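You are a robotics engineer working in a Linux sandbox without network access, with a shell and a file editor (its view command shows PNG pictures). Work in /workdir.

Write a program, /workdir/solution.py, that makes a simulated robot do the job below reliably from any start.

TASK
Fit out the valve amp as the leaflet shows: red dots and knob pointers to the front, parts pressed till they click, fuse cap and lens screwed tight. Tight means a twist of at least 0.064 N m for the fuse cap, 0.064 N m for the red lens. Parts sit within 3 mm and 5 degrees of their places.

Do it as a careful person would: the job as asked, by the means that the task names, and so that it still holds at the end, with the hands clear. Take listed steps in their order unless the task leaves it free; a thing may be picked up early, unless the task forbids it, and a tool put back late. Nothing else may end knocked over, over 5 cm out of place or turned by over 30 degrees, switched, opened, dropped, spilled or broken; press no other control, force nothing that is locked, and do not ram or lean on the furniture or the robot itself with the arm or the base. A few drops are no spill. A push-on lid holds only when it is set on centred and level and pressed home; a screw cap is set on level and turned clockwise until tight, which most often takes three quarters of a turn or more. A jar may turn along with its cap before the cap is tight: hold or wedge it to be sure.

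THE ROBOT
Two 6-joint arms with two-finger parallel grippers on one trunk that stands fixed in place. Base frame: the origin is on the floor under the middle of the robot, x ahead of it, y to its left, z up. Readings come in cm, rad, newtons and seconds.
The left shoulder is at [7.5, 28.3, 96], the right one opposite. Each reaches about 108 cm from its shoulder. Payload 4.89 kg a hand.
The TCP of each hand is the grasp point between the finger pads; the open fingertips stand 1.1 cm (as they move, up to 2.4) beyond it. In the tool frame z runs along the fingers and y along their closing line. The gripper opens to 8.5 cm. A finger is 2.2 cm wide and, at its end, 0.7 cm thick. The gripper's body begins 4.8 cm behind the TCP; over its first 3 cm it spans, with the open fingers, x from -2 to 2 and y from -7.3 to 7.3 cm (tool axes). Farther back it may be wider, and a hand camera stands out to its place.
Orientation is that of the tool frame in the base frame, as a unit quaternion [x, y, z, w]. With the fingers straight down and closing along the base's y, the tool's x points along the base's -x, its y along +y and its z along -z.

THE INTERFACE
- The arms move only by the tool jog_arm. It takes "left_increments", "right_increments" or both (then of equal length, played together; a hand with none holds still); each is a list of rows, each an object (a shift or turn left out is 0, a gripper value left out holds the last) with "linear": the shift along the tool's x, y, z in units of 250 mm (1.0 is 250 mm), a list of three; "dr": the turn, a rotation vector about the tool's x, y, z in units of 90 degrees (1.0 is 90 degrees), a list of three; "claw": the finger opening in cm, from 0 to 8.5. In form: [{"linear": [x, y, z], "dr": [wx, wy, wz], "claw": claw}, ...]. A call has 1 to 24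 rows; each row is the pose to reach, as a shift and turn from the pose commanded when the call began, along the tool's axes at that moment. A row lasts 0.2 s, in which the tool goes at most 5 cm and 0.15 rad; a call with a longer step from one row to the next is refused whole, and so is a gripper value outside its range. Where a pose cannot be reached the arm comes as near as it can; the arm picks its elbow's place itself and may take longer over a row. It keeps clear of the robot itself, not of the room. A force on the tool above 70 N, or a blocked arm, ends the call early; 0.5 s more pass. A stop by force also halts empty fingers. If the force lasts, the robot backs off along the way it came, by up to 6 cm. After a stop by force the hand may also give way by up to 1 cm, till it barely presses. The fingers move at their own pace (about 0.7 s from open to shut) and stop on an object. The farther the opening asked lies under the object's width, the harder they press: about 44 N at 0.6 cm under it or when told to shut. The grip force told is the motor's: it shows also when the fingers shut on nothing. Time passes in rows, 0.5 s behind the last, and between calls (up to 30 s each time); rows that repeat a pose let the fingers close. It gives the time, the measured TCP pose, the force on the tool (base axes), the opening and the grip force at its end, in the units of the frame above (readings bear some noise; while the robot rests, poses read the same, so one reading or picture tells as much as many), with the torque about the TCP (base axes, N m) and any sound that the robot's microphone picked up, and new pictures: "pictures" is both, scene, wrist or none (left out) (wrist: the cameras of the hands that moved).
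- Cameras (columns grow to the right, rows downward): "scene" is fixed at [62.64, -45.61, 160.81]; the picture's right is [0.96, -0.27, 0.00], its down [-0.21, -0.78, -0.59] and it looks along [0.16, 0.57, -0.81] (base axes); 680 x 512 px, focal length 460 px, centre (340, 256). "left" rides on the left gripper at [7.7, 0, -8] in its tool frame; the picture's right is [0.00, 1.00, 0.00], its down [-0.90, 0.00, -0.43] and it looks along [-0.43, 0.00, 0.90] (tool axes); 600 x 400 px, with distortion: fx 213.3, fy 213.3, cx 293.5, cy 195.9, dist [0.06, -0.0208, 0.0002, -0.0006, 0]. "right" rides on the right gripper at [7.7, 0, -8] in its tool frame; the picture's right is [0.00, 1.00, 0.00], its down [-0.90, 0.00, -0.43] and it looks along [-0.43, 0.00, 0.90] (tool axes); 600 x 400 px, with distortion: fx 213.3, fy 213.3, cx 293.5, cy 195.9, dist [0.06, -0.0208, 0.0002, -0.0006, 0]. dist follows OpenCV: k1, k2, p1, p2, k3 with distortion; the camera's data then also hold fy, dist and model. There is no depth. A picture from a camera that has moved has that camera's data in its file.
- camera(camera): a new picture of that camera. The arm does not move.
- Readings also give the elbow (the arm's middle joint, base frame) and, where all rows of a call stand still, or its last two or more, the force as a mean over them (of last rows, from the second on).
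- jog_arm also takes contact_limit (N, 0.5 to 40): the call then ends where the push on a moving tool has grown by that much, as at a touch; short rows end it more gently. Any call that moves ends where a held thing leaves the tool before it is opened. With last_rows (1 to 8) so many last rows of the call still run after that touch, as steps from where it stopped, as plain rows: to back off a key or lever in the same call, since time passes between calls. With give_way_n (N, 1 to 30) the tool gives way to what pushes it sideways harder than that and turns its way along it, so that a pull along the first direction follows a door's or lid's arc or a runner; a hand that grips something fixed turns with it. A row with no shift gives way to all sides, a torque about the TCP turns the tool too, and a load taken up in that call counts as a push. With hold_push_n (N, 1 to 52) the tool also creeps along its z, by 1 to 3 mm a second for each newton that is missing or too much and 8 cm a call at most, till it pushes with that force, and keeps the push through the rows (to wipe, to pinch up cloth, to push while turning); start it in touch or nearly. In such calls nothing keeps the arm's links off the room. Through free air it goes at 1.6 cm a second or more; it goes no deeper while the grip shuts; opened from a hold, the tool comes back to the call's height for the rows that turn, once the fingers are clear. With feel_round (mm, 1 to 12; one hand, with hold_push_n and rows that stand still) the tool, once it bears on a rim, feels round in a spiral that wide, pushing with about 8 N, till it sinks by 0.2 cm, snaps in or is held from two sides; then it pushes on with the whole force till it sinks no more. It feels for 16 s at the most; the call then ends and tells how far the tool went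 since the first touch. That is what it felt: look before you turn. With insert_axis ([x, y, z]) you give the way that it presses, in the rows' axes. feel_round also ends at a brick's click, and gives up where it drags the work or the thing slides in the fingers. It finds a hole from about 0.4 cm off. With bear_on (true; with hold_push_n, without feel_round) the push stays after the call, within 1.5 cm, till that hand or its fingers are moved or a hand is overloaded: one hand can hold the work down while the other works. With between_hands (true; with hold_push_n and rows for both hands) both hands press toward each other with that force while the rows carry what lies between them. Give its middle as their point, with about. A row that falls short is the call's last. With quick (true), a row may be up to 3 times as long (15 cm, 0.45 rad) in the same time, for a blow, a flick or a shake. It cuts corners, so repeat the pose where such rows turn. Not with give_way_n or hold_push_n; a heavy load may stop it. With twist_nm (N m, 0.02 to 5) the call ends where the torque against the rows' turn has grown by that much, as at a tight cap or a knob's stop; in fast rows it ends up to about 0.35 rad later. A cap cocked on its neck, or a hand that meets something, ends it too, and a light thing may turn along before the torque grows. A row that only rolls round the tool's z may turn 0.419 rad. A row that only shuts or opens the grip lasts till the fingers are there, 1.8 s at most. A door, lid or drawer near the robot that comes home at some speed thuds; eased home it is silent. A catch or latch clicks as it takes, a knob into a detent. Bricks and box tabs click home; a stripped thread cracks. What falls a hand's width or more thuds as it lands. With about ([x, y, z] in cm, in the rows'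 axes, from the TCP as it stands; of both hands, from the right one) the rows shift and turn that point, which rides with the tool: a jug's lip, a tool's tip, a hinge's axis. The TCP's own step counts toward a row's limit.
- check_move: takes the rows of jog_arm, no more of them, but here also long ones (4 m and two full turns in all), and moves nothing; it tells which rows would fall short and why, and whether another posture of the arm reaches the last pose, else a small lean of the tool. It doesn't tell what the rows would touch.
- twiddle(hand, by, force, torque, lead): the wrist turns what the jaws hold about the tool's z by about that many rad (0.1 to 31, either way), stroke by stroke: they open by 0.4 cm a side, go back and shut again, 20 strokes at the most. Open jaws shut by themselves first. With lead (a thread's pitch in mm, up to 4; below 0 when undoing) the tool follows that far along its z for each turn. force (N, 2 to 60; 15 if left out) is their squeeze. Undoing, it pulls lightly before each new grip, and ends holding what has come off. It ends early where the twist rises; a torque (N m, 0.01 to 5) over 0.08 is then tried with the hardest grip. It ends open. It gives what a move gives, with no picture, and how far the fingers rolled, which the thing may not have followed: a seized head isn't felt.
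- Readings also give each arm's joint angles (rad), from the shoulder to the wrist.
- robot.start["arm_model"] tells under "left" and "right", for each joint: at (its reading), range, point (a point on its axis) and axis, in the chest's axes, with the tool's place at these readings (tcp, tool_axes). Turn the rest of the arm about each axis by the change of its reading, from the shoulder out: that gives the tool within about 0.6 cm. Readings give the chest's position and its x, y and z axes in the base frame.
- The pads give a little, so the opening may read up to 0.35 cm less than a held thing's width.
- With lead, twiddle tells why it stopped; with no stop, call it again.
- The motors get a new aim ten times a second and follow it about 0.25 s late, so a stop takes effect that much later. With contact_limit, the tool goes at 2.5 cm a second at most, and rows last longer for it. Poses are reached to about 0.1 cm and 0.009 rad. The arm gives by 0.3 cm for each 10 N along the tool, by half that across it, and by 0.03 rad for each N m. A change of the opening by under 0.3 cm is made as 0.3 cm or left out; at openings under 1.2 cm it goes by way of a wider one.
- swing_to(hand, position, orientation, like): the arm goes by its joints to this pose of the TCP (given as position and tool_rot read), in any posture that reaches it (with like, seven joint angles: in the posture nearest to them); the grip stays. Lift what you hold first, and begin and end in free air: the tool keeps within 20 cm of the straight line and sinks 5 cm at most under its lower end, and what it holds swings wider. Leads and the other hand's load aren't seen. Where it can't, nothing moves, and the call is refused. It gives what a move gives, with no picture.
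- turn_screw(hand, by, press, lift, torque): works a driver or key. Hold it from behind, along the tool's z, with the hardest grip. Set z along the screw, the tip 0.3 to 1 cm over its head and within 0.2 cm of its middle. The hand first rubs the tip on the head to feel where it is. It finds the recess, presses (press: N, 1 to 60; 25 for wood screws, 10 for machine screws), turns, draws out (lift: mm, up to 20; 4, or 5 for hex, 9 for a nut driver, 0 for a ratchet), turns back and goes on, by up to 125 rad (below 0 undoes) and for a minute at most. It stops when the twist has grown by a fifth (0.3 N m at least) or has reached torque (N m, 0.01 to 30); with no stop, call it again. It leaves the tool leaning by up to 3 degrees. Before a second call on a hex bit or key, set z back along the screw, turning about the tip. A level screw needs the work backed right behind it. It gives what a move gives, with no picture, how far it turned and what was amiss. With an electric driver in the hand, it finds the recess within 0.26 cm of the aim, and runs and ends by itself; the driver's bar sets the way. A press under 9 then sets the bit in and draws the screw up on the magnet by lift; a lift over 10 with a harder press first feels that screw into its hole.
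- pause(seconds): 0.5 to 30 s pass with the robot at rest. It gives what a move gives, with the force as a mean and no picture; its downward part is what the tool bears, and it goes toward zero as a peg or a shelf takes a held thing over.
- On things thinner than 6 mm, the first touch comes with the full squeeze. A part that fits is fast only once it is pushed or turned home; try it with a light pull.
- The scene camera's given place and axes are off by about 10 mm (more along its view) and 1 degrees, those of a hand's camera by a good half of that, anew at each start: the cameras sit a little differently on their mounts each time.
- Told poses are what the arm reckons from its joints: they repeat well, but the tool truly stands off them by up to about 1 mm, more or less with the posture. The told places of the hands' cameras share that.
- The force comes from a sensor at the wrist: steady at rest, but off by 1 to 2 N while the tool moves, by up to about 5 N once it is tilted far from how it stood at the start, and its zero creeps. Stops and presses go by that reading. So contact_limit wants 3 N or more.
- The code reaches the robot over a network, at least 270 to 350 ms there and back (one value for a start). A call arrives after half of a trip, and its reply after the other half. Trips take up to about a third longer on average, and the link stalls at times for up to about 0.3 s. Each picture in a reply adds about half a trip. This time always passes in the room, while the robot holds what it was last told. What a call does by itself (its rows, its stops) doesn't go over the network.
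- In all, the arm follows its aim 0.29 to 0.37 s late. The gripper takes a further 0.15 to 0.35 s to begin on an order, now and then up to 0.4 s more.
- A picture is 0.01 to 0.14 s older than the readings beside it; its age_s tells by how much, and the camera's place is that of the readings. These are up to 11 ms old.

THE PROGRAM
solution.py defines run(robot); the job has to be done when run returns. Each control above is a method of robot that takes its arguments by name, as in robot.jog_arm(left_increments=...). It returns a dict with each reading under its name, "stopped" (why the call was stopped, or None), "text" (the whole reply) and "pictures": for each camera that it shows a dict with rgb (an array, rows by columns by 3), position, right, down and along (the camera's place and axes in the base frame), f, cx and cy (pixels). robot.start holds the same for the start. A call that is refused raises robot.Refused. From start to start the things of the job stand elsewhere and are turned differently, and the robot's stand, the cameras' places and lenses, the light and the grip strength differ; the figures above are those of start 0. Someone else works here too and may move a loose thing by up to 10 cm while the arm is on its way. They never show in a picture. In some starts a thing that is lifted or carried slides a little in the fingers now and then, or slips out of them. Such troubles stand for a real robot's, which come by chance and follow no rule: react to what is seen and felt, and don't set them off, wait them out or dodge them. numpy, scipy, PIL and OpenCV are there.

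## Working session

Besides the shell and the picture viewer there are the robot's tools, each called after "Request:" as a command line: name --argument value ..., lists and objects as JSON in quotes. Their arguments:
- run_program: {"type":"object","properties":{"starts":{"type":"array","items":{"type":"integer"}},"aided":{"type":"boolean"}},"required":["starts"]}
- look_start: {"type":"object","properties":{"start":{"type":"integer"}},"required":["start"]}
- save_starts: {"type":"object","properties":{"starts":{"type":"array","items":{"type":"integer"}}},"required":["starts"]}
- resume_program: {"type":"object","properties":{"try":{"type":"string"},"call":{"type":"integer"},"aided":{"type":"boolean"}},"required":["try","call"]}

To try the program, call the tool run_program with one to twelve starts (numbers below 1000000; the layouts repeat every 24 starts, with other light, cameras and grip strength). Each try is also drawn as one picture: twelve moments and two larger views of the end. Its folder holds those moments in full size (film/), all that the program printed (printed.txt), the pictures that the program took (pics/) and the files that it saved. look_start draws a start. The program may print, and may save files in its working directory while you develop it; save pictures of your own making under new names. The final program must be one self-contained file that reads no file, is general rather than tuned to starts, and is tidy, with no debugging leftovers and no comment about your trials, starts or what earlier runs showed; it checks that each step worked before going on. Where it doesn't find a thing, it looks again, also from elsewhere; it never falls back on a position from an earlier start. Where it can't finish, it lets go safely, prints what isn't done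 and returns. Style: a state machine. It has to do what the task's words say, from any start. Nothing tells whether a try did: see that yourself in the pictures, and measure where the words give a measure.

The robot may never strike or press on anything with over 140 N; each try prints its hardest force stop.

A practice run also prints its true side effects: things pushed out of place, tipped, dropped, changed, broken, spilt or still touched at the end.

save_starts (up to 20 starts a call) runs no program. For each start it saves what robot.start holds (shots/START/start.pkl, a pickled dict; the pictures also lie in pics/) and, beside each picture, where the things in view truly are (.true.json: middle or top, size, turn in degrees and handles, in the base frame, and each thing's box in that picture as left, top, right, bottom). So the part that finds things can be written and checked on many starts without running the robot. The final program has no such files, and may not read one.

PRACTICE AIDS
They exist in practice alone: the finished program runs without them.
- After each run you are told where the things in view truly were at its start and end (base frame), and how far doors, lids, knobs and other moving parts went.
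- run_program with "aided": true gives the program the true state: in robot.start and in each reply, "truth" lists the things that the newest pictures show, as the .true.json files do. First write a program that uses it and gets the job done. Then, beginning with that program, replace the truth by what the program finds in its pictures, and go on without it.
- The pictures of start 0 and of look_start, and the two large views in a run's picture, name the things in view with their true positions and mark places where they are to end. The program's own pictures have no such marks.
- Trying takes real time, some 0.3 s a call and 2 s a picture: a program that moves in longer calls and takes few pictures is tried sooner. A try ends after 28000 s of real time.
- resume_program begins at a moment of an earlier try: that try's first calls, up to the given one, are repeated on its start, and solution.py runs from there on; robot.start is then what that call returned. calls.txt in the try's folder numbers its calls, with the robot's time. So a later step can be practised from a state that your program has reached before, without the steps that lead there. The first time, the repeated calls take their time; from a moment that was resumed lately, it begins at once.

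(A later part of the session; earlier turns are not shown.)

```bash
cd /workdir && cat src/a_*.py src/b_*.py
```

```text
"""Fits out the valve amp in the leaflet's order.

The program finds the amp, calibrates the hand cameras on its red dots and then, part by part,
finds the part by fitting its shape to pictures, plans a grasp, sets the part down and takes it
anew where that is needed, and presses or screws it home. `Fitter` at the end is the state machine.

Lengths are in cm, and poses are 4x4 matrices (or stacks of them). The amp's frame has its origin
in the middle of the top plate, x towards the back and y to the left. A part's frame has its
origin in the middle of its foot, z towards its top and x towards its red dot or pointer.
"""
from contextlib import suppress
from dataclasses import dataclass, field, replace
from functools import cached_property, lru_cache
from itertools import combinations, islice, product

import cv2
import numpy as np
from scipy.ndimage import gaussian_filter, grey_dilation
from scipy.optimize import least_squares
from scipy.spatial.transform import Rotation

RANDOM = np.random.default_rng(0)
UP = np.array([0.0, 0.0, 1.0])


# ---------------------------------------------------------------- geometry

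def pose_of(rotation, position):
    rotation, position = np.asarray(rotation, float), np.asarray(position, float)
    pose = np.zeros(np.broadcast_shapes(rotation.shape[:-2], position.shape[:-1]) + (4, 4))
    pose[..., :3, :3], pose[..., :3, 3], pose[..., 3, 3] = rotation, position, 1
    return pose


def vectors(*parts):
    return np.stack(np.broadcast_arrays(*parts), -1).astype(float)


def shift(x=0.0, y=0.0, z=0.0):
    return pose_of(np.eye(3), vectors(x, y, z))


def spin(rotation_vectors):
    flat = Rotation.from_rotvec(np.reshape(rotation_vectors, (-1, 3))).as_matrix()
    return pose_of(flat.reshape(np.shape(rotation_vectors) + (3,)), np.zeros(3))


def turn(axis, degrees):
    i, j = {"x": (1, 2), "y": (2, 0), "z": (0, 1)}[axis]
    pose = np.tile(np.eye(4), np.shape(degrees) + (1, 1))
    pose[..., i, i] = pose[..., j, j] = np.cos(np.radians(degrees))
    pose[..., j, i] = np.sin(np.radians(degrees))
    pose[..., i, j] = -pose[..., j, i]
    return pose


def inverse(pose):
    rotation = np.swapaxes(pose[..., :3, :3], -1, -2)
    return pose_of(rotation, -(rotation @ pose[..., :3, 3:])[..., 0])


def place(pose, points):
    """Points (M, 3) given in each pose's frame, in the outer frame: (..., M, 3)."""
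    return np.asarray(points, float) @ np.swapaxes(pose[..., :3, :3], -1, -2) + pose[..., None, :3, 3]


def origin(pose):
    return pose[..., :3, 3]


def axis_of(pose, name):
    return pose[..., :3, "xyz".index(name)]


def length(v):
    return np.sqrt(dot(v, v))


def unit(v):
    return v / np.maximum(length(v), 1e-9)[..., None]


def dot(a, b):
    return np.einsum("...i,...i->...", a, b)


def angle(a, b):
    return np.degrees(np.arccos(np.clip(dot(unit(a), unit(b)), -1, 1)))


def heading(v):
    return np.degrees(np.arctan2(v[..., 1], v[..., 0]))


def wrap(degrees):
    return (degrees + 180) % 360 - 180


def aimed(position, z, x):
    """The pose whose z axis is `z` and whose x axis lies as near to `x` as it can."""
    z, x = np.broadcast_arrays(unit(np.asarray(z, float)), np.asarray(x, float))
    y = unit(np.cross(z, x))
    return pose_of(np.stack([np.cross(y, z), y, z], -1), position)


def grid(*ranges):
    """All combinations of the ranges' values, as one flat array for each range."""
    return [a.ravel() for a in np.meshgrid(*[np.asarray(r, float) for r in ranges], indexing="ij")]


def in_batches(function, rows, size):
    """The function's values for all rows, worked out a few at a time to spare memory."""
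    return np.concatenate([function(rows[first:first + size]) for first in range(0, max(len(rows), 1), size)])


@dataclass
class Solid:
    """A box, or a cylinder along its z if `round`."""
    pose: np.ndarray
    half: np.ndarray
    round: bool = False

    def moved(self, pose):
        return Solid(pose @ self.pose, self.half, self.round)

    def distance(self, points):
        local = np.abs((points - origin(self.pose).astype(points.dtype)) @ self.pose[:3, :3].astype(points.dtype))
        x, y, z = (local[..., i] - float(self.half[i]) for i in range(3))
        side = np.hypot(local[..., 0], local[..., 1]) - float(self.half[0]) if self.round else _corner(x, y)
        return _corner(side, z)

    def depth(self, eye, rays):
        """How far each ray goes from the eye till it meets the solid."""
        start = ((eye - origin(self.pose)) @ self.pose[:3, :3]).astype(np.float32)
        x, y, z = (self.pose[:3, :3].T.astype(np.float32) @ rays.T) + np.float32(1e-9)
        spans = [((-h - s) / r, (h - s) / r) for h, s, r in zip(self.half.astype(np.float32), start, (x, y, z))]
        if self.round:
            a, b = x * x + y * y, x * start[0] + y * start[1]
            root = np.sqrt(np.maximum(b * b - a * (start[0] ** 2 + start[1] ** 2 - float(self.half[0]) ** 2), 0))
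            spans[:2] = [((-b - root) / a, (-b + root) / a)]
        near = np.max([np.minimum(*s) for s in spans], 0)
        far = np.min([np.maximum(*s) for s in spans], 0)
        return np.where((near < far) & (near > 0), near, np.float32(np.inf))


def _corner(a, b):
    return np.hypot(np.maximum(a, 0), np.maximum(b, 0)) + np.minimum(np.maximum(a, b), 0)


def box(x, y, z):
    low, high = np.sort(np.array([x, y, z], float)).T
    return Solid(shift(*(low + high) / 2), (high - low) / 2)


def cylinder(x, y, radius, z):
    return Solid(shift(x, y, (z[0] + z[1]) / 2), np.array([radius, radius, (z[1] - z[0]) / 2]), True)


def place_balls(pose, balls):
    """Balls (M, 4) are centres with radii."""
    centres = place(pose, balls[:, :3])
    return np.concatenate([centres, np.broadcast_to(balls[:, 3:], centres.shape[:-1] + (1,))], -1)


def clearance(balls, solids, cap=3.0):
    """For each set of balls (..., M, 4), its least distance from the solids, up to `cap`."""
    sets = balls.reshape((-1,) + balls.shape[-2:]).astype(np.float32)
    least = np.full(len(sets), cap, np.float32)
    if len(sets):
        middle = sets[..., :3].mean(0)
        spread = (length(sets[..., :3] - middle) + sets[..., 3]).max(0)
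        for solid in solids:
            near = sets[:, solid.distance(middle) - spread < cap]
            if near.size:
                least = np.minimum(least, (solid.distance(near[..., :3]) - near[..., 3]).min(1))
    return least.reshape(balls.shape[:-2])


def gap_between(balls, others):
    """For each set of balls (..., M, 4), its least distance from the matching set of others."""
    a, b = balls[..., :3], others[..., :3]
    squares = dot(a, a)[..., :, None] + dot(b, b)[..., None, :] - 2 * a @ np.swapaxes(b, -1, -2)
    return (np.sqrt(np.maximum(squares, 0)) - balls[..., :, None, 3] - others[..., None, :, 3]).min((-1, -2))


# ---------------------------------------------------------------- the robot's shape

SIDE = {"left": 1, "right": -1}
OTHER = {"left": "right", "right": "left"}
UPPER_ARM, FOREARM, WRIST_ACROSS, WRIST_AHEAD, TOOL_LENGTH = 42.5, 39.2, 13.4, 10.0, 24.2
REACH = UPPER_ARM + FOREARM
CAMERA_IN_TOOL = np.array([7.7, 0.0, -8.0])
POINTING_DOWN = np.diag([1.0, -1.0, -1.0, 1.0])
WIDE_OPEN = 8.5


def shoulder(hand):
    return np.array([6.0, 42.0 * SIDE[hand], 96.0])


def posture_for(hand, tool):
    """The arm's posture at tool poses, and how far (in cm or the like) it is from its limits.

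    A posture is: the heading of the arm's plane, the wrist's distance and height in that plane,
    and the wrist's pitch, swing and roll."""
    side, along, across = SIDE[hand], axis_of(tool, "z"), axis_of(tool, "x")
    wrist = origin(tool) - TOOL_LENGTH * along - shoulder(hand)
    radius = np.maximum(length(wrist[..., :2]), WRIST_ACROSS + 1)
    plane = np.arctan2(wrist[..., 1], wrist[..., 0]) + side * np.arcsin(WRIST_ACROSS / radius)
    out, normal = vectors(np.cos(plane), np.sin(plane), 0), vectors(-np.sin(plane), np.cos(plane), 0)
    link = unit(np.cross(along, normal))
    pitch = np.arctan2(-link[..., 2], dot(link, out))
    swing = np.arccos(np.clip(-side * dot(along, normal), -1, 1))
    roll = np.arctan2(dot(np.cross(link, across), along), -dot(link, across))
    wrist = wrist - WRIST_AHEAD * link
    posture = vectors(plane, dot(wrist, out), wrist[..., 2], pitch, swing, roll)
    slack = np.min([REACH - length(posture[..., 1:3]), posture[..., 1] - 22, 30 * (3.02 - np.abs(roll)),
                    30 * (np.sin(swing) - 0.35), 30 * (1.2 - pitch), 30 * (pitch + 1.7)], 0)
    return posture, slack


def arm_at(hand, posture):
    """The tool's poses at these postures, and balls that cover the arm's links."""
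    side = SIDE[hand]
    plane, far, high, pitch, swing, roll = (posture[..., i, None] for i in range(6))
    out = np.cos(plane) * [1, 0, 0] + np.sin(plane) * [0, 1, 0]
    normal = np.cross(UP, out)
    link = np.cos(pitch) * out - np.sin(pitch) * UP
    along = -side * np.cos(swing) * normal + np.sin(swing) * np.cross(normal, link)
    first = shoulder(hand) + far * out + high * UP
    second = first - side * WRIST_ACROSS * normal
    third = second + WRIST_AHEAD * link
    tool = aimed(third + TOOL_LENGTH * along, along, -np.cos(roll) * link + np.sin(roll) * np.cross(along, link))
    span = np.hypot(far, high)
    rise = np.arctan2(high, far) + np.arccos(np.clip(
        (span ** 2 + UPPER_ARM ** 2 - FOREARM ** 2) / (2 * span * UPPER_ARM), -1, 1))
    elbow = shoulder(hand) + UPPER_ARM * (np.cos(rise) * out + np.sin(rise) * UP)
    balls = [(elbow + t * (first - elbow), 5.5) for t in np.linspace(0, 1, 7)]
    balls += [(shoulder(hand) + t * (elbow - shoulder(hand)) - side * 13.8 * normal, 7) for t in (0.4, 0.6, 0.8, 1)]
    balls += [((first + second) / 2, 4.5), (second, 5.8), (third, 5.8)]
    return tool, np.stack([np.concatenate([c, np.full_like(plane, r)], -1) for c, r in balls], -2)


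def fingertip(gap):
    """How far the fingertips stand beyond the TCP at this opening."""
    return 2.4 + 5.7 * (np.sqrt(1 - ((gap / 2 - 0.586) / 5.7) ** 2) - 0.9947)


@lru_cache(None)
def gripper_balls(gap):
    """Balls that cover the gripper and its camera, in the tool's frame."""
    y, z = gap / 2, fingertip(gap)
    finger = [(x, y + 0.35, z - 0.35, 0.35) for x in (-0.75, 0, 0.75)]
    finger += [(x, y + out, z - back, 0.1) for x in (-1, 1) for out, back in ((0.1, 0.1), (0.6, 0.1), (1.25, 0.9))]
    finger += [(x, y + 0.68, z - back, 0.68) for x in (-0.5, 0.5) for back in (1.2, 2.1, 3, 3.9)]
    finger += [(x, y + out, z - 5.1, 0.75) for x in (-0.65, 0.65) for out in (0.95, 1.8, 2.6)]
    for t in (0.3, 0.6, 0.9):
        finger += [(x, (1 - t) * (y + 0.95) + t * 1.3, (1 - t) * (z - 5.1) - t * 8.3, 0.8) for x in (-1.2, 1.2)]
        finger += [(0, (1 - t) * (y + 2.6) + t * 6, (1 - t) * (z - 5.1) - t * (8.5 - 0.26 * gap), 1.1)]
    body = [(0, y, -6.8, 2) for y in (-1, 1)] + [(0, y, -9, 2.7) for y in (-2, 2)]
    body += [(0, 0, -z, 4.1) for z in (12.8, 16, 19.5)] + [(-3.8, y, -10.3, 2.1) for y in (-0.7, 0.7)]
    body += [(8.2, 0, -9.3, 2), (5.5, 0, -11, 1.2)]
    return np.array(finger + [(x, -y, z, r) for x, y, z, r in finger] + body)


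def gripper_solids(gap):
    """What a hand's camera sees of its own gripper, in the tool's frame."""
    y, z = gap / 2, fingertip(gap)
    solids = [box((-2.1, 2.1), (-3, 3), (-10, -4.7))]
    for s in (-1, 1):
        solids += [box((-1.2, 1.2), (s * (y - 0.05), s * (y + 1.45)), (z - 4.4, z + 0.1)),
                   box((-1.5, 1.5), (s * y, s * (y + 3.4)), (z - 5.7, z - 4.2)),
                   box((-2.05, 2.05), (s * 0.6 * y, s * 7.3), (-8.5, z - 4.6))]
    return solids


# ---------------------------------------------------------------- the amp and its tray

PLATE_HEIGHT = 79.7
TABLE, TRAY, FOAM = -5.7, -5.2, -4.0
RED_DOTS = np.array([(-4.18, y, 0.03) for y in (12.2, 6.6, 1.0, -5.8, -12.2)] + [(3.62, y, 0.03) for y in (11.6, 5.8, 0)])
PLATE, FRONT_STRIP = box((-10, 10), (-16, 16), (TRAY, 0)), box((-10, -4.8), (-16, 16), (TRAY, 0))
TRANSFORMER = box((2.9, 9.5), (-14.6, -6.9), (0, 6.4))
BIG_FOAM, SMALL_FOAM = box((-2.7, 9.5), (19.5, 37.5), (TRAY, FOAM)), box((-10.3, -5.7), (20.5, 36.5), (TRAY, -4.3))
FUSE_BLOCK = box((-9.75, -7.25), (-22.25, -19.75), (TRAY, -3.9))
AMP_SOLIDS = [
    PLATE, TRANSFORMER, BIG_FOAM, SMALL_FOAM, FUSE_BLOCK,
    *[cylinder(5.8, y, 1.5, (0, 1.0)) for y in (11.6, 5.8, 0)],
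    *[cylinder(-2, y, 1.5, (0, 1.0)) for y in (-5.8, -12.2)],
    *[cylinder(-2, y, 1.25, (0, 1.55)) for y in (12.2, 6.6, 1.0)],
    *[cylinder(-7.6, y, 0.3, (0, 1.4)) for y in (12.5, 7.5, 2.5, -2.5)],
    cylinder(-7.6, -7.6, 0.5, (0, 0.9)), cylinder(-7.6, -13, 0.95, (0, 1.2)), cylinder(-7.6, -13, 0.58, (0, 1.85)),
]
TRAY_SOLIDS = [
    box((-30, 60), (-80, 80), (TABLE - 6, TABLE)), box((-12.6, 12.6), (-39.5, 39.5), (TABLE, TRAY)),
    *[box((12.2 * s, 12.7 * s), (-39.5, 39.5), (TABLE, -4.4)) for s in (-1, 1)],
    *[box((-12.6, 12.6), (39.1 * s, 39.6 * s), (TABLE, -4.4)) for s in (-1, 1)],
    *[box((8.4 * s, 10.8 * s), (14.4 * t, 16.8 * t), (TRAY, -4.0)) for s in (-1, 1) for t in (-1, 1)],
]
WALL = box((-200, 200), (59, 99), (-100, 100))
CLUTTER_ZONE = box((-25, 25), (-50, 56), (TABLE, 5.5))
FALLEN_CAGE_ZONE = box((-25, 25), (-50, 56), (TABLE, 12))
LEAFLET_ZONE = box((0, 10), (-26, 28), (0, 31)).moved(shift(13, 0, TABLE) @ turn("y", 30))


# ---------------------------------------------------------------- the parts

class Look:
    """Samples of how a round part looks, in a frame on its axis whose x points at the camera.

    A sample is a point, a vector and two normals; it shows if either normal faces the camera. For
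    an edge the vector is its stretch of that edge, for a patch of colour its normal times its area.
    A dome's samples are offsets from its middle, in a frame that is tipped up towards the camera."""

    def __init__(self):
        self.rows, self.glossy = [], False

    def add(self, points, vector, normal, other, paint, dome=np.nan):
        for row in zip(*np.broadcast_arrays(points, vector, normal, other)):
            self.rows.append((np.array(row), paint, dome, self.glossy))
        return self

    def wall(self, z, radius, paint=None, sides=True):
        """A cylinder's or cone's wall from z[0] to z[1]."""
        count = int(np.clip(round((z[1] - z[0]) / 0.7), 1, 6))
        share = (np.arange(count) + 0.5) / count
        low, high = np.broadcast_to(radius, 2)
        heights, radii, step = z[0] + share * (z[1] - z[0]), low + share * (high - low), (z[1] - z[0]) / count
        for side in (-1, 1) if sides else ():
            self.add(vectors(0, side * radii, heights), [0, side * (high - low) / count, step], UP, -UP, "edge")
        for out in outward([-42, 0, 42]) if paint else ():
            self.add(radii[:, None] * out + heights[:, None] * UP, 0.8 * out * step * low, out, out, paint)
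        return self

    def stops(self, z, radius):
        """Where the wall's edges would run on past its ends, if they belonged to something longer."""
        step = min(0.25 * (z[1] - z[0]), 1.0)
        beyond = step * np.array([0.9, 1.9])
        heights, across = grid(np.r_[z[0] - beyond, z[1] + beyond], (-radius, radius))
        return self.add(vectors(0, across, heights), step * UP, UP, -UP, "no edge")

    def ring(self, z, radius, face=0, front=True, weight=1):
        """A circular edge; its far half shows only across an end face, whose normal is `face` along z."""
        count = 12 if radius > 1 else 8
        out = outward((np.arange(count) + 0.5) * 360 / count)
        out = out if face else out[out[:, 0] > 0]
        return self.add(radius * out + z * UP, np.cross(UP, out) * weight * radius * 6.28 / count,
                        out if front else face * UP, face * UP if face else out, "edge")

    def end(self, z, radius, face, paint, area=None):
        """A patch of colour on an end face, sampled at this radius."""
        return self.add(radius * outward([45, 135, 225, 315]) + z * UP, face * UP * (area or 2 * radius ** 2),
                        face * UP, face * UP, paint)

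    def dome(self, z, radius, paint):
        x, y, _ = outward(np.arange(-75, 76, 30)).T
        self.add(radius * vectors(0, y, x), 0.52 * radius * vectors(0, x, -y), [1, 0, 0], [1, 0, 0], "edge", z)
        inside = 0.45 * radius * vectors(0, [-1, 0, 1], [0.3, 1, 0.3])
        return self.add(inside, [0.5 * radius ** 2, 0, 0], [1, 0, 0], [1, 0, 0], paint, z)

    def block(self, half, middle):
        """The twelve edges of a box."""
        axes = np.eye(3)
        for i, first, second in product(range(3), (-1, 1), (-1, 1)):
            one, two = first * axes[(i + 1) % 3], second * axes[(i + 2) % 3]
            count = int(np.clip(half[i], 0, 6))
            for share in (np.arange(count) + 0.5) / max(count, 1) * 2 - 1:
                self.add([middle + half * (one + two + share * axes[i])], 2 * half * axes[i] / count, one, two, "edge")
        return self

    def patch(self, points, normal, area, paint):
        return self.add(points, area * np.asarray(normal), normal, normal, paint)

    def gloss(self, z, radius):
        """The streak of light along a lying part's bare metal wall, midway between the camera and the zenith."""
        self.glossy = True
        return self.patch(vectors(radius, 0, np.linspace(*z, 5)), [1, 0, 0], 3, "shine")

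    def smooth(self, z, radius):
        """A wall that has no edges across it."""
        degrees, heights = grid((-35, 0, 35), np.linspace(*z, 7))
        out = outward(degrees)
        return self.add(radius * out + heights[:, None] * UP, 0.6 * np.cross(UP, out), out, out, "no edge")

    @cached_property
    def table(self):
        samples, paints, domes, glossy = zip(*self.rows)
        return np.array(samples, np.float32), np.array(paints), np.array(domes, np.float32), np.array(glossy)


def outward(degrees):
    return vectors(np.cos(np.radians(degrees)), np.sin(np.radians(degrees)), 0)


@dataclass(eq=False)
class Kind:
    """A kind of part. It may be gripped between the heights in `body`. `mark` holds radii and heights
    on its dot or pointer, `bore` the height and radius of a dark hole that tells its ends apart. It has
    found the way into its seat once it is less than `lead_in` over it. `gain` makes up for faint glass.
    In the fingers, its mark's direction may be misjudged by up to `haze` degrees."""
    name: str
    height: float
    radius: float
    body: tuple
    look: Look
    seats: list
    mark: list = None
    holes: list = ()
    bore: tuple = None
    half_length: float = None
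    lead_in: float = 0.55
    gain: float = 1.0
    haze: float = 0.0

    @property
    def width(self):
        return 2 * self.radius

    @cached_property
    def solid(self):
        if self.half_length:
            return box((-self.half_length, self.half_length), (-self.radius, self.radius), (0, self.height))
        return cylinder(0, 0, self.radius, (0, self.height))

    @cached_property
    def balls(self):
        if self.half_length:
            x, y, z = grid(np.linspace(-8.3, 8.3, 9), (-2.4, 2.4), np.linspace(0.2, 9.8, 4))
            return np.r_[vectors(x, y, z, 0.2), vectors([-9.1, 9.1], 0, 0.55, 0.55)]
        small = min(0.45, self.radius)
        rims = [(*(self.radius - small) * out[:2], z, small) for out in outward(np.arange(0, 360, 60))
                for z in (self.body[0] + small, self.height - small)]
        core = min(self.radius, self.height / 2)
        return np.array(rims + [(0, 0, small, small)]
                        + [(0, 0, z, core) for z in np.linspace(core, self.height - core, int(self.height / 1.5) + 1)])

    def samples(self, poses, eye, stride=1):
        """Points, vectors, visibility and paints of its look at these poses, seen from `eye`."""
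        table, paints, domes, glossy = (column[::stride] for column in self.look.table)
        frames = poses if self.half_length else aimed(origin(poses), axis_of(poses, "z"), eye - origin(poses))
        frames = frames.astype(np.float32)
        seen_from = place(inverse(frames), eye[None]).astype(np.float32)
        local = np.repeat(table[None], len(poses), 0)
        round_ = ~np.isnan(domes)
        if round_.any():
            middle = np.float32(domes[round_][0] * UP)
            tip = turn("y", angle(seen_from[:, 0] - middle, UP) - 90)[:, None, :3, :3]
            local[:, round_] = local[:, round_] @ np.swapaxes(tip, -1, -2)
            local[:, round_, 0] += middle
        if glossy.any():
            to_lamp = turn("z", heading(frames[:, 2, :2]) / 2)[:, None, :3, :3]
            local[:, glossy] = local[:, glossy] @ np.swapaxes(to_lamp, -1, -2)
        way = seen_from - local[:, :, 0]
        facing = (dot(way, local[:, :, 2]) > 0) | (dot(way, local[:, :, 3]) > 0)
        facing &= ~glossy | (np.abs(frames[:, 2, 2:3]) < 0.7)
        axes = np.swapaxes(frames[:, :3, :3], -1, -2)
        return local[:, :, 0] @ axes + origin(frames)[:, None], local[:, :, 1] @ axes, facing, paints


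def dot_at(radius, height):
    return [(radius, height + off) for off in (-0.12, 0, 0.12)]


def octal_valve(base, glass):
    look = Look().wall((1.05, 2.8), 1.58, base).ring(1.05, 1.58, -1).ring(2.8, 1.58)
    look.wall((3.9, 6.9), 0.9, "glass").ring(7.1, 1.0, 1)
    for (z0, r0), (z1, r1) in zip(glass, glass[1:]):
        look.wall((z0, z1), (r0, r1))
    return look.dome(*glass[-1], "glass")


def cage_look():
    look = Look().block(np.array([8.45, 2.55, 5]), 5 * UP)
    for s in (-1, 1):
        for normal in ([1, 0, 0], [-1, 0, 0]):
            look.patch(vectors(8.4 * s, *grid((-2.1, 2.1), (0.5, 3.5, 6.5, 9.5))), normal, 2, "black")
        look.patch(vectors(np.linspace(-8, 8, 6), 2.55 * s, [[0.35], [9.65]]).reshape(-1, 3), [0, s, 0], 2, "black")
    return look


def leaflet_look():
    x, z = grid(np.linspace(-20.4, 20.4, 7), np.linspace(0.5, 29, 5))
    margin = (np.abs(x) > 20) | (z < 1)
    look = Look().block(np.array([21, 0.05, 14.85]), 14.85 * UP)
    return look.patch(vectors(x, 0, z)[margin], [0, 1, 0], 5, "paper")


LEAFLET = Kind("leaflet", 29.7, 0.3, None, leaflet_look(), [], half_length=21)
CAGE = Kind("cage", 10.0, 2.6, (7.2, 10), cage_look(), [(5.8, 5.8, 0)], half_length=8.5)
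POWER_VALVE = Kind("power valve", 9.0, 1.45, (1.05, 7.9), octal_valve("base", [(2.9, 1.45), (7.55, 1.45)]),
                   [(5.8, 11.6, 0.1), (5.8, 5.8, 0.1)], dot_at(1.58, 1.85), [(7, 35, -5.0), (7, 28.5, -5.0)])
RECTIFIER = Kind("rectifier", 9.0, 1.78, (1.05, 7.9),
                 octal_valve("brown", [(2.9, 1.4), (5.2, 1.8), (7.0, 1.3), (7.75, 1.25)]),
                 [(5.8, 0, 0.1)], dot_at(1.58, 1.85), [(7, 22, -5.0)], haze=2.2)
CAPACITOR = Kind("capacitor", 7.0, 1.6, (1.05, 7.0),
                 Look().wall((1.05, 2.8), 1.55, "black").wall((2.8, 7.0), 1.55, "can").ring(1.08, 1.55, -1)
                 .ring(2.8, 1.55).ring(6.97, 1.51, 1).end(7.0, 0.9, 1, "metal").end(1.05, 1.25, -1, "black", 1)
                 .stops((1.05, 7.0), 1.55),
                 [(-2, -5.8, 0.1), (-2, -12.2, 0.1)], dot_at(1.56, 1.85), [(0, 25, -5.0), (0, 31.8, -5.0)],
                 lead_in=0.74)
SMALL_VALVE = Kind("small valve", 5.5, 1.05, (0.75, 4.3),
                   Look().wall((0.05, 0.6), 0.55).wall((0.8, 4.4), 1.03).wall((4.4, 5.05), (1.03, 0.72))
                   .wall((5.05, 5.5), (0.22, 0.05)).wall((1.7, 3.7), 0.6, "glass").ring(0.72, 1.0, -1)
                   .ring(1.7, 0.85, weight=2).ring(3.7, 0.85, weight=2).ring(4.25, 0.95).ring(5.05, 0.7, 1)
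                   .end(5.0, 0.4, 1, "glass").stops((0.5, 4.5), 1.05),
                   [(-2, y, 0.15) for y in (12.2, 6.6, 1.0)], dot_at(1.05, 2.85),
                   [(-8, y, -4.9) for y in (22.5, 28.5, 34.5)], gain=1.4)
SHIELD = Kind("shield", 5.8, 1.45, (0, 5.8),
              Look().wall((0, 5.8), 1.39, "metal").ring(0, 1.39, -1).ring(5.77, 1.36, 1)
              .ring(5.77, 0.56, 1, front=False, weight=4).ring(0, 1.28, -1, front=False, weight=2.5)
              .end(5.8, 1.0, 1, "metal", 1.2).end(5.8, 0.25, 1, "dark", 5).end(0, 0.8, -1, "dark", 5)
              .stops((0, 5.8), 1.39).smooth((0.7, 5.1), 1.39).gloss((1.3, 4.5), 1.39),
              [(-2, y, 0.2) for y in (12.2, 6.6, 1.0)], bore=(5.8, 0.58), lead_in=0.95)
KNOB = Kind("knob", 1.7, 1.0, (0.3, 1.7),
            Look().wall((0.25, 1.7), (0.98, 0.9), "cream").ring(0.1, 1.18, -1).ring(1.7, 0.9, 1)
            .end(1.7, 0.55, 1, "cream").end(0, 0.8, -1, "cream", 0.8),
            [(-7.6, y, 0.25) for y in (12.5, 7.5, 2.5, -2.5)],
            [(0.45, 1.7), (0.7, 1.7), (0.94, 1.35), (0.96, 1.0), (0.98, 0.65)], haze=2.5)
FUSE = Kind("fuse", 3.2, 0.3, (0, 3.2),
            Look().wall((0, 0.65), 0.3, "metal").wall((0.65, 2.55), 0.3).wall((2.55, 3.2), 0.3, "metal")
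            .ring(0, 0.3, -1).ring(0.65, 0.3).ring(2.55, 0.3).ring(3.2, 0.3, 1).end(3.2, 0.1, 1, "metal", 0.07)
            .stops((0, 3.2), 0.3),
            [(-7.6, -13, 0)], holes=[(-8.5, -21, TRAY)], gain=1.2)
FUSE_CAP = Kind("fuse cap", 2.3, 0.94, (0, 2.3),
                Look().wall((0, 2.3), 0.93, "black").ring(0, 0.93, -1).ring(2.3, 0.93, 1)
                .ring(0, 0.6, -1, front=False).end(2.3, 0.55, 1, "black").end(0, 0.55, -1, "black")
                .stops((0, 2.3), 0.93),
                [(-7.6, -13, 1.35)], bore=(0, 0.6), lead_in=0.4)
LENS = Kind("lens", 1.55, 0.9, (0, 1.0),
            Look().wall((0, 0.9), 0.88, "metal").ring(0, 0.88, -1).ring(0.9, 0.88, 1).ring(0.95, 0.7)
            .dome(0.87, 0.68, "red").end(1.3, 0.25, 1, "red", 0.4),
            [(-7.6, -7.6, 0.3)], lead_in=0.47)

ORDER = (POWER_VALVE, RECTIFIER, CAGE, CAPACITOR, SMALL_VALVE, SHIELD, KNOB, FUSE, FUSE_CAP, LENS)
PLAINEST_FIRST = (CAGE, RECTIFIER, POWER_VALVE, CAPACITOR, KNOB, FUSE_CAP, LENS, SHIELD, SMALL_VALVE, FUSE)
SCREWED, FEATURELESS = (FUSE_CAP, LENS), (SHIELD, FUSE, FUSE_CAP)

EDGES = ("edge", "no edge")

# The means and spreads of each paint's lightness, redness and yellowness (see View.tones).
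METAL = ((0.0, 0.02, 0.04), (0.4, 0.045, 0.055))
BLUE = ((-0.55, -0.47, -0.54), (0.35, 0.2, 0.13))
PAINTS = {
    "metal": [METAL], "can": [METAL, BLUE, ((-0.4, 0.15, 0.2), (0.35, 0.1, 0.14))],
    "shine": [((0.45, 0.01, 0.02), (0.22, 0.04, 0.045))],
    "dark": [((-0.95, 0.02, 0.05), (0.4, 0.08, 0.09))],
    "black": [((-1.3, 0.02, 0.01), (0.45, 0.06, 0.06))],
    "base": [((-1.35, 0.5, -0.08), (0.3, 0.18, 0.06))],
    "brown": [((-1.1, 0.72, 0.12), (0.3, 0.1, 0.07))],
    "glass": [((-0.45, 0.08, 0.06), (0.35, 0.09, 0.06))],
    "cream": [((0.05, 0.05, 0.16), (0.45, 0.025, 0.035)), ((0.55, 0.02, 0.07), (0.15, 0.03, 0.05))],
    "red": [((-0.6, 1.05, 0.07), (0.35, 0.3, 0.09))],
    "paper": [((0.35, 0.04, 0.06), (0.35, 0.05, 0.06))],
}
```

```bash
cd /workdir && cat src/c_*.py
```

```text
# ---------------------------------------------------------------- pictures

@dataclass
class Camera:
    """A camera's error of place (a shift and a rotation vector in its axes) and how it sees the tray."""
    error: np.ndarray = field(default_factory=lambda: np.zeros(6))
    grey: np.ndarray = field(default_factory=lambda: np.full(3, 120.0))

    def corrected(self, told):
        return told @ shift(*self.error[:3]) @ spin(self.error[3:])


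@lru_cache(None)
def pixel_rays(lens, width, height):
    """Unit rays, in the camera's axes, through every second pixel."""
    f, cx, cy, *distortion = lens
    pixels = np.stack(np.meshgrid(np.arange(0, width, 2.0), np.arange(0, height, 2.0)), -1)
    return lens_rays(lens, pixels.reshape(-1, 2)).astype(np.float32)


def lens_rays(lens, pixels):
    f, cx, cy, *distortion = lens
    matrix = np.array([[f, 0, cx], [0, f, cy], [0, 0, 1]])
    flat = cv2.undistortPoints(np.reshape(pixels, (-1, 1, 2)), matrix, np.array(distortion))[:, 0]
    return unit(np.c_[flat, np.ones(len(flat))])


class View:
    """One picture with the place it was taken from; `screens` are the robot's solids in it."""

    def __init__(self, picture, camera, screens, tool=None):
        self.rgb, self.camera, self.screens, self.tool = picture["rgb"], camera, screens, tool
        self.told = aimed(picture["position"], picture["along"], picture["right"])
        self.lens = (picture["f"], picture["cx"], picture["cy"], *picture.get("dist", np.zeros(5)))
        self.size, self.maps = np.array(self.rgb.shape[1::-1]), {}
        self.relocate()

    def relocate(self):
        self.pose = self.camera.corrected(self.told)
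        self.eye = origin(self.pose)

    def project(self, points):
        """Pixels of points; those behind the camera or far out of the picture get -99."""
        f, cx, cy, k1, k2, p1, p2, _ = (float(value) for value in self.lens)
        local = (points - self.eye.astype(points.dtype)) @ self.pose[:3, :3].astype(points.dtype)
        depth = np.maximum(local[..., 2], 1e-3)
        x, y = local[..., 0] / depth, local[..., 1] / depth
        r2 = x * x + y * y
        scale = 1 + k1 * r2 + k2 * r2 * r2 + 2 * p1 * y + 2 * p2 * x
        pixels = np.stack([cx + f * (x * scale + p2 * r2), cy + f * (y * scale + p1 * r2)], -1)
        pixels[r2 > 3] = -99
        return pixels

    def on_level(self, pixels, height):
        rays = lens_rays(self.lens, pixels) @ self.pose[:3, :3].T
        return self.eye + rays * ((height - self.eye[2]) / np.minimum(rays[:, 2:], -1e-3))

    def depth_of(self, solids):
        """The distance to the nearest of these solids and the robot's, for every second pixel."""
        rays = pixel_rays(self.lens, *self.size) @ self.pose[:3, :3].T.astype(np.float32)
        depth = np.full(len(rays), 999, np.float32)
        for solid in [*solids, *self.screens]:
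            way = origin(solid.pose) - self.eye
            cone = np.sqrt(max(dot(way, way) - dot(solid.half, solid.half), 0))
            hit = np.flatnonzero(rays @ way.astype(np.float32) > (cone or -np.inf))
            depth[hit] = np.minimum(depth[hit], solid.depth(self.eye, rays[hit]))
        return depth.reshape(-1, (self.size[0] + 1) // 2)

    @cached_property
    def dots(self):
        """Pixels of small, bright red spots on a light ground."""
        red, green, blue = cv2.split(cv2.GaussianBlur(self.rgb.astype(np.float32), (0, 0), 0.6))
        ground = cv2.morphologyEx(green, cv2.MORPH_CLOSE, cv2.getStructuringElement(cv2.MORPH_ELLIPSE, (17, 17)))
        redness = np.clip((red - green) / (ground + 10) - 0.1, 0, None)
        light = (green > 0.75 * ground) & (red < 1.25 * green) & (ground > 70)
        spots = (redness > 0.08) & (green < 0.85 * ground) & (red > 0.65 * ground)
        count, labels, stats, _ = cv2.connectedComponentsWithStats(spots.astype(np.uint8))
        found = []
        for i in range(1, count):
            x, y, width, height, area = stats[i]
            if area < 3 or max(width, height) > 18 or min(x, y, *(self.size - [x + width, y + height])) < 4:
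                continue
            window = np.s_[y - 3:y + height + 3, x - 3:x + width + 3]
            away = cv2.distanceTransform((labels[window] != i).astype(np.uint8), cv2.DIST_L2, 3)
            if light[window][(away > 1.5) & (away < 3)].mean() > 0.6:
                moments = cv2.moments(redness[window] * (away < 1.5))
                found.append((x - 3 + moments["m10"] / moments["m00"], y - 3 + moments["m01"] / moments["m00"]))
        return np.reshape(found, (-1, 2))

    @cached_property
    def edges(self):
        """Edge strength from 0 to 1, as a vector at twice the angle of the gradient."""
        image = np.log(cv2.GaussianBlur(self.rgb.astype(np.float32), (0, 0), 0.8) + 20)
        grey = image.mean(2, keepdims=True)
        image = grey + 1.5 * (image - grey)
        x, y = cv2.Sobel(image, -1, 1, 0, scale=1 / 8), cv2.Sobel(image, -1, 0, 1, scale=1 / 8)
        doubled = np.dstack([(x * x - y * y).mean(2), 2 * (x * y).mean(2)])
        strength = np.sqrt(length(doubled)) + 1e-6
        peak = cv2.GaussianBlur(cv2.dilate(strength, np.ones((3, 3))), (0, 0), 0.7)
        noise = 0.008 + 1.5 * np.median(strength)
        return doubled * ((strength / peak) ** 2 / (strength ** 2 + noise ** 2))[..., None]

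    @cached_property
    def busy(self):
        """How strong the strongest edge near every second pixel is."""
        return cv2.dilate(cv2.GaussianBlur(length(self.edges), (0, 0), 1), np.ones((25, 25)))[::2, ::2] * 1.5

    @cached_property
    def tones(self):
        """Lightness, redness and yellowness, as logarithms relative to the tray's grey."""
        red, green, blue = cv2.split(np.log((cv2.GaussianBlur(self.rgb.astype(np.float32), (0, 0), 0.8) + 6)
                                            / (self.camera.grey + 6)))
        return np.dstack([(red + green + blue) / 3, red - green, green - blue]).astype(np.float32)

    @cached_property
    def texture(self):
        """Fine detail, with its contrast evened out."""
        tones = self.tones * np.float32([1, 1.5, 1.5])
        detail = cv2.GaussianBlur(tones, (0, 0), 0.5) - cv2.GaussianBlur(tones, (0, 0), 2)
        contrast = np.sqrt(cv2.GaussianBlur(dot(detail, detail), (0, 0), 2) + 0.05 ** 2)
        return np.dstack([detail / contrast[..., None], 2 * self.edges])

    @cached_property
    def commonness(self):
        """The density of each pixel's tone among those of the picture."""
        steps = np.float32([0.15, 0.03, 0.03])
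        cells = tuple(np.clip(self.tones / steps + 32, 0, 63).astype(int).transpose(2, 0, 1))
        counted = np.ravel_multi_index(cells, (64,) * 3)[::2, ::2][self.depth_of([]) > 100]
        counts = np.bincount(counted, minlength=64 ** 3).reshape((64,) * 3)
        return gaussian_filter(counts / counts.sum() / steps.prod(), 0.8)[cells].astype(np.float32)

    def likeness(self, paint):
        """How much more each pixel looks like the paint than like the picture at large, from -1 to 1."""
        offs = [((self.tones - np.float32(mean)) / np.float32(spread), np.prod(spread)) for mean, spread in PAINTS[paint]]
        density = np.mean([np.exp(-dot(off, off) / 2) / np.float32(15.75 * room) for off, room in offs], 0)
        return np.tanh(0.4 * np.log((density + 0.05) / (self.commonness + 0.5)))

    def read(self, paint, blur, pixels):
        """The edges, or the likeness to a paint, at these pixels. Blurred maps are kept at half their size."""
        if (paint, 0) not in self.maps:
            self.maps[paint, 0] = self.edges if paint == "edge" else self.likeness(paint).astype(np.float32)
        if (paint, blur) not in self.maps:
            gain = np.float32(np.hypot(1, blur / 1.1) if paint == "edge" else 1)
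            self.maps[paint, blur] = gain * cv2.GaussianBlur(self.maps[paint, 0], (0, 0), blur)[::2, ::2]
        return sample(self.maps[paint, blur], pixels / 2 if blur else pixels)


def sample(image, pixels, mode=cv2.INTER_LINEAR):
    """The image's values at pixels (..., 2); 0 outside."""
    flat = pixels.reshape(-1, 2).astype(np.float32)
    padded = np.pad(flat, ((0, -len(flat) % 1024 or 1024), (0, 0))).reshape(-1, 1024, 2)
    values = cv2.remap(image, padded, None, mode)
    return values.reshape((-1,) + image.shape[2:])[:len(flat)].reshape(pixels.shape[:-1] + image.shape[2:])


# ---------------------------------------------------------------- finding the amp

def guess_amp(views, not_at=()):
    """The amp's rough pose from its red and cream top and the pink foam beside it."""
    points = vectors(*np.meshgrid(np.arange(-13.0, 14), np.arange(-24.0, 41), indexing="ij"), 0)
    template = np.full(points.shape, (125, 120, 115), np.float32)
    for solid, colour in ((PLATE, (205, 195, 160)), (FRONT_STRIP, (115, 35, 40)), (TRANSFORMER, (45, 45, 45)),
                          (BIG_FOAM, (190, 105, 120)), (SMALL_FOAM, (170, 105, 115))):
        template[solid.distance(points + origin(solid.pose) * UP) <= 0] = colour
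    floor = vectors(*np.meshgrid(np.arange(-60.0, 201), np.arange(-130.0, 131), indexing="ij"), PLATE_HEIGHT)

    def traits(rgb):
        red, green, blue = cv2.split(np.log(cv2.GaussianBlur(rgb, (0, 0), 0.8) + 15))
        return np.dstack([0.7 * green, 2 * (red - green), 2 * (blue - green)])

    maps = []
    for view in views:
        pixels = view.project(floor)
        seen = sample(view.depth_of([]), pixels / 2, cv2.INTER_NEAREST) > 100
        flat = traits(sample(cv2.GaussianBlur(view.rgb, (0, 0), 1).astype(np.float32), pixels))
        flat[~seen] = flat[seen].mean(0)
        maps.append(flat + RANDOM.normal(0, 0.05, flat.shape).astype(np.float32))
    guesses = []
    for yaw in range(-90, 91, 3):
        rotation = cv2.getRotationMatrix2D((130, 130), -yaw, 1)
        scores = [cv2.matchTemplate(cv2.warpAffine(m, rotation, (261, 261), borderMode=cv2.BORDER_REPLICATE),
                                    traits(template), cv2.TM_CCOEFF_NORMED) for m in maps]
        total = (np.clip(scores, 0, 1) ** 4).sum(0)
        row, column = np.unravel_index(total.argmax(), total.shape)
        amp = shift(70, 0, PLATE_HEIGHT) @ turn("z", yaw) @ shift(row - 117, column - 106)
        if all(length(origin(amp) - origin(wrong)) > 6 for wrong in not_at):
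            guesses.append((total.max(), amp))
    return max(guesses, key=lambda guess: guess[0], default=(0, None))[1]


def match_dots(view, amp, solids, reach):
    """The plate's dots that the view shows, and their pixels, if the amp is within `reach` of `amp`."""
    dots = place(amp, RED_DOTS)
    rims = dots[:, None] + 0.3 * vectors([1, -1, 0, 0], [0, 0, 1, -1], 0)
    depth = sample(view.depth_of(solids), view.project(rims) / 2, cv2.INTER_NEAREST)
    dots = np.flatnonzero((depth > length(rims - view.eye) - 0.6).all(1) | (reach > 2))
    best = (0, RED_DOTS[:0], view.dots[:0])
    if len(view.dots) and len(dots):
        seen = place(inverse(amp), view.on_level(view.dots, amp[2, 3]))
        for yaw, scale in product(np.linspace(-2.5, 2.5, 11) * reach, 1 + np.linspace(-0.04, 0.04, 7) * reach):
            model = scale * place(turn("z", yaw), RED_DOTS[dots])
            offsets = seen[None] - model[:, None]
            for offset in offsets[length(offsets) < reach]:
                misses = length(offsets - offset)
                hit = misses.min(1) < 0.45
                merit = hit.sum() - 0.1 * length(offset) - misses.min(1)[hit].mean()
                if merit > best[0]:
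                    best = merit, RED_DOTS[dots][hit], view.dots[misses.argmin(1)[hit]]
    return best[1:]


def adjust(amp, sightings, cameras=()):
    """Fit the amp's pose, and these cameras' errors, to (view, dots, pixels) sightings."""
    height, give = (PLATE_HEIGHT, (0.03, 5)) if cameras else (amp[2, 3], (0.005, 0.4))

    def apply(values):
        for i, camera in enumerate(cameras):
            camera.error = values[4 + 6 * i:10 + 6 * i]
        return amp @ shift(*values[:3]) @ turn("z", values[3])

    def misfit(values):
        moved = apply(values)
        for view, _, _ in sightings:
            view.relocate()
        pixels = [(view.project(place(moved, dots)) - seen).ravel() / 0.3 for view, dots, seen in sightings]
        priors = [values[:2] / 3, [(moved[2, 3] - height) / give[0], values[3] / give[1]]]
        priors += [camera.error / ([0.4, 0.4, 1.0] + [0.012] * 3) for camera in cameras]
        return np.concatenate(pixels + priors)

    values = np.concatenate([np.zeros(4)] + [camera.error for camera in cameras])
    for loss in ("linear", "soft_l1", "cauchy"):
        values = least_squares(misfit, values, loss=loss, f_scale=2, x_scale="jac").x
    misfit(values)
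    return apply(values)


def tray_grey(views, amp, solids):
    """The tray's colour in these views of one camera."""
    floor = place(amp, vectors(*grid(np.arange(-11, 12), np.arange(-32, 39)), TRAY + 0.05))
    colours = np.concatenate([sample(view.rgb, view.project(floor))[Evidence(view, solids).shows(floor)]
                              for view in views])
    return np.median(colours, 0) if len(colours) > 50 else Camera().grey


# ---------------------------------------------------------------- fitting shapes to pictures

class Evidence:
    """A view's edges and colours, for judging where a part may be among the known solids."""

    def __init__(self, view, solids):
        self.view, self.depth = view, view.depth_of(solids)

    def shows(self, points, pixels=None):
        pixels = self.view.project(points) if pixels is None else pixels
        return sample(self.depth, pixels / 2, cv2.INTER_NEAREST) > length(points - self.view.eye) - 0.3

    def weigh(self, kind, poses, blur, stride):
        """For each pose: the edge evidence and its weight, the colour evidence and its weight."""
        view = self.view
        points, stretch, facing, paints = kind.samples(poses, view.eye, stride)
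        pixels = view.project(points)
        seen = facing & self.shows(points, pixels)
        sums = np.zeros((4, len(poses)), np.float32)
        for paint in set(paints):
            these = paints == paint
            found = view.read("edge" if paint in EDGES else paint, blur, pixels[:, these])
            if paint in EDGES:
                x, y = np.moveaxis(view.project(points[:, these] + 0.1 * stretch[:, these]) - pixels[:, these], -1, 0)
                square = x * x + y * y + 1e-9
                found = np.clip((found[..., 0] * (y * y - x * x) - found[..., 1] * 2 * x * y) / square, -0.5, 1)
                weight, row = np.minimum(10 * np.sqrt(square), 30) * seen[:, these], 0
            else:
                way = view.eye.astype(np.float32) - points[:, these]
                area = np.maximum(dot(way, stretch[:, these]), 0) * view.lens[0] / dot(way, way)
                weight, row = area * seen[:, these], 2
            if paint == "no edge":
                sums[0] -= 1.5 * (np.maximum(found - 0.1, 0) * weight).sum(1)
            else:
                sums[row:row + 2] += (found * weight).sum(1), weight.sum(1)
        return sums


def judge(kind, poses, evidence, blur=0, stride=1):
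    """How well the pictures bear out each pose, from about 0 for nothing there to 1."""
    sums = np.zeros((4, len(poses)))
    middles = place(poses, [kind.height / 2 * UP])[:, 0]
    for one in evidence:
        pixels = one.view.project(middles)
        margin = one.view.lens[0] * kind.height / 2 / length(middles - one.view.eye)[:, None]
        inside = np.flatnonzero(((pixels > -margin) & (pixels < one.view.size + margin) & (pixels != -99)).all(1))
        for first in range(0, len(inside), 1500):
            these = inside[first:first + 1500]
            sums[:, these] += stride * one.weigh(kind, poses[these], blur, stride)
    outline, face = 2 * kind.height + 4 * kind.radius, kind.height * kind.radius
    return kind.gain * (0.7 * sums[0] / (sums[1] + 4 * outline) + 0.3 * sums[2] / (sums[3] + 4 * face))


def climb(merit, starts, spread, rounds=5, tries=40):
    """Improve each row of `starts` by a shrinking random search; gives the rows and their merits."""
    best = centre = np.array(starts, float)
    rows = np.arange(len(best))
    for _ in range(rounds):
        trials = centre[:, None] + RANDOM.normal(size=(len(best), tries, best.shape[1])) * spread
        trials[:, 0], trials[:, 1] = best, centre
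        merits = merit(trials.reshape(-1, best.shape[1])).reshape(-1, tries)
        order = np.argsort(-merits)
        best, centre = trials[rows, order[:, 0]], trials[rows[:, None], order[:, :max(tries // 8, 2)]].mean(1)
        spread = 0.62 * np.asarray(spread)
    return best, merits.max(1)


def find_mark(kind, pose, evidence):
    """The angle from the pose's x axis to the part's dot or pointer, and how clearly that shows."""
    degrees = np.arange(-180, 180)
    total, weights = np.zeros(len(degrees)), np.full(len(degrees), 0.15 * len(kind.mark))
    for (radius, height), one in product(kind.mark, evidence):
        view, ring = one.view, place(pose, radius * outward(degrees) + height * UP)
        normals = axis_of(pose, "z") if height == kind.height else outward(degrees) @ pose[:3, :3].T
        red, green, _ = (sample(view.rgb.astype(np.float32), view.project(ring)) / view.camera.grey).T
        signal = -0.5 * np.log(green + 0.05) if kind is KNOB else red - 1.6 * green
        signal = gaussian_filter(signal, np.degrees(0.05 / radius), mode="wrap")
        beside = int(np.degrees((0.25 if kind is KNOB else 0.55) / radius))
        way = view.eye - ring
        weight = np.clip(dot(unit(way), normals) - 0.15, 0, 0.5) * 2 * one.shows(ring) * 15 / length(way)
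        total += weight * (signal - np.maximum(np.roll(signal, beside), np.roll(signal, -beside)))
        weights += weight
    profile = total / weights
    peak = np.clip(profile - 0.4 * profile.max(), 0, None) * (np.abs(wrap(degrees - degrees[profile.argmax()])) < 30)
    return heading(peak @ outward(degrees)), profile.max()


def surface_points(view, solid, reach):
    """What the view shows of the solid, and of the robot within `reach` of it: pixels and their points."""
    depth = cv2.erode(view.depth_of([solid]), np.ones((3, 3)))
    pixels = np.argwhere(cv2.resize(depth, None, fx=2, fy=2, interpolation=cv2.INTER_NEAREST) < 40)[:, ::-1].astype(float)
    points = view.eye + lens_rays(view.lens, pixels) @ view.pose[:3, :3].T * sample(depth, pixels / 2, cv2.INTER_NEAREST)[:, None]
    near = solid.distance(points) < reach
    return pixels[near], points[near]


def centre_line(view, part):
    """The shift from the tool's middle to where the picture has the line between the held part's two sides."""
    pixels, points = surface_points(view, part.solid, 1.5)
    side = axis_of(view.tool, "y")
    across = dot(points - origin(view.tool), side)
    upright = np.maximum(view.edges[..., 0], 0)
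    from_mark = place(inverse(part.pose), points)[:, 2] - part.kind.mark[2][1]
    strength = sample(upright, pixels) * (np.abs(across) > 0.65 * part.kind.radius) * np.exp(-(from_mark / 1.5) ** 2)
    offsets = np.arange(-0.2, 0.2, 0.01)
    mirrored = points + 2 * (offsets[:, None] - across)[..., None] * side
    profile = sample(upright, view.project(mirrored)) @ strength
    peak = np.clip(profile - (0.7 * profile.max() + 0.3 * profile.min()), 0, None) ** 2
    return side * (peak @ offsets) / peak.sum()


def find_slip(kind, held, before, now):
    """The pose in the tool's frame of a part that was gripped at `held`, from the hand's views then and now.

    It is looked for lower down and farther out of the fingers; None means that it has stayed in place."""
    pixels, points = surface_points(before, kind.solid.moved(before.tool @ held), 0.2)
    own = np.flatnonzero(np.min([solid.distance(points) for solid in before.screens], 0) > 0.15)[::2]
    pattern, points = sample(before.texture, pixels[own]), place(inverse(before.tool), points[own])
    evidence = Evidence(now, [])

    def slips(rows):
        return shift(*rows[:, :3].T) @ shift(z=1.2) @ turn("y", rows[:, 3]) @ shift(z=-1.2)

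    def merit(rows):
        moved = place(now.tool @ slips(rows), points)
        found = sample(now.texture, now.project(moved)) * evidence.shows(moved)[..., None]
        alike = (pattern * found).sum((1, 2)) / np.sqrt((pattern ** 2).sum() * (found ** 2).sum((1, 2)) + 1e-6)
        doubt = np.log1p((rows[:, 3] / 4) ** 2 + (rows[:, 1] / 0.1) ** 2)
        return 0.8 * alike + judge(kind, now.tool @ slips(rows) @ held, [evidence]) - 0.02 * doubt

    ways = [0] + [np.arctan2(-view.tool[2, 0], -view.tool[2, 2]) for view in (before, now)]
    far, way, tilt = grid(np.arange(0.4, 2.5, 0.1), np.linspace(min(ways), max(ways), 9), range(-12, 13, 6))
    rows = np.unique(vectors(far * np.sin(way), 0, far * np.cos(way), tilt).round(1), axis=0)
    rows = np.r_[np.zeros((1, 4)), rows[np.argsort(-in_batches(merit, rows, 60))[:5]]]
    rows, merits = climb(lambda rows: in_batches(merit, rows, 60), rows, [0.05, 0.03, 0.06, 1], 4)
    best = rows[merits.argmax()] * [1, 0, 1, 1]
    poses = slips(np.array([0 * best, best])) @ held
    bias = max(np.diff(judge(kind, before.tool @ poses, [Evidence(before, [])]))[0], 0)
    if length(best[:3]) > 0.3 and merits.max() > merits[0] + 0.07 + bias:
        return poses[1]


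def bore_shows(kind, pose, evidence):
    """Above 0 if the pictures show the bore where this pose has it, below 0 if they show none there."""
    height, radius = kind.bore
    rings = place(pose, np.concatenate([r * outward(np.arange(0, 360, 45)) for r in (radius / 2, (radius + kind.radius) / 2)])
                  + height * UP)
    total, weights = 0.0, 0.1
    for one in evidence:
        way = one.view.eye - rings.mean(0)
        weight = max(dot(unit(way), axis_of(pose, "z")) * (1 if height else -1) - 0.3, 0) * 20 / length(way)
        weight *= one.shows(rings).all()
        inner, outer = np.median(sample(one.view.tones, one.view.project(rings))[:, 0].reshape(2, -1), 1)
        total, weights = total + weight * (outer - inner - 0.2), weights + weight
    return total / weights
```

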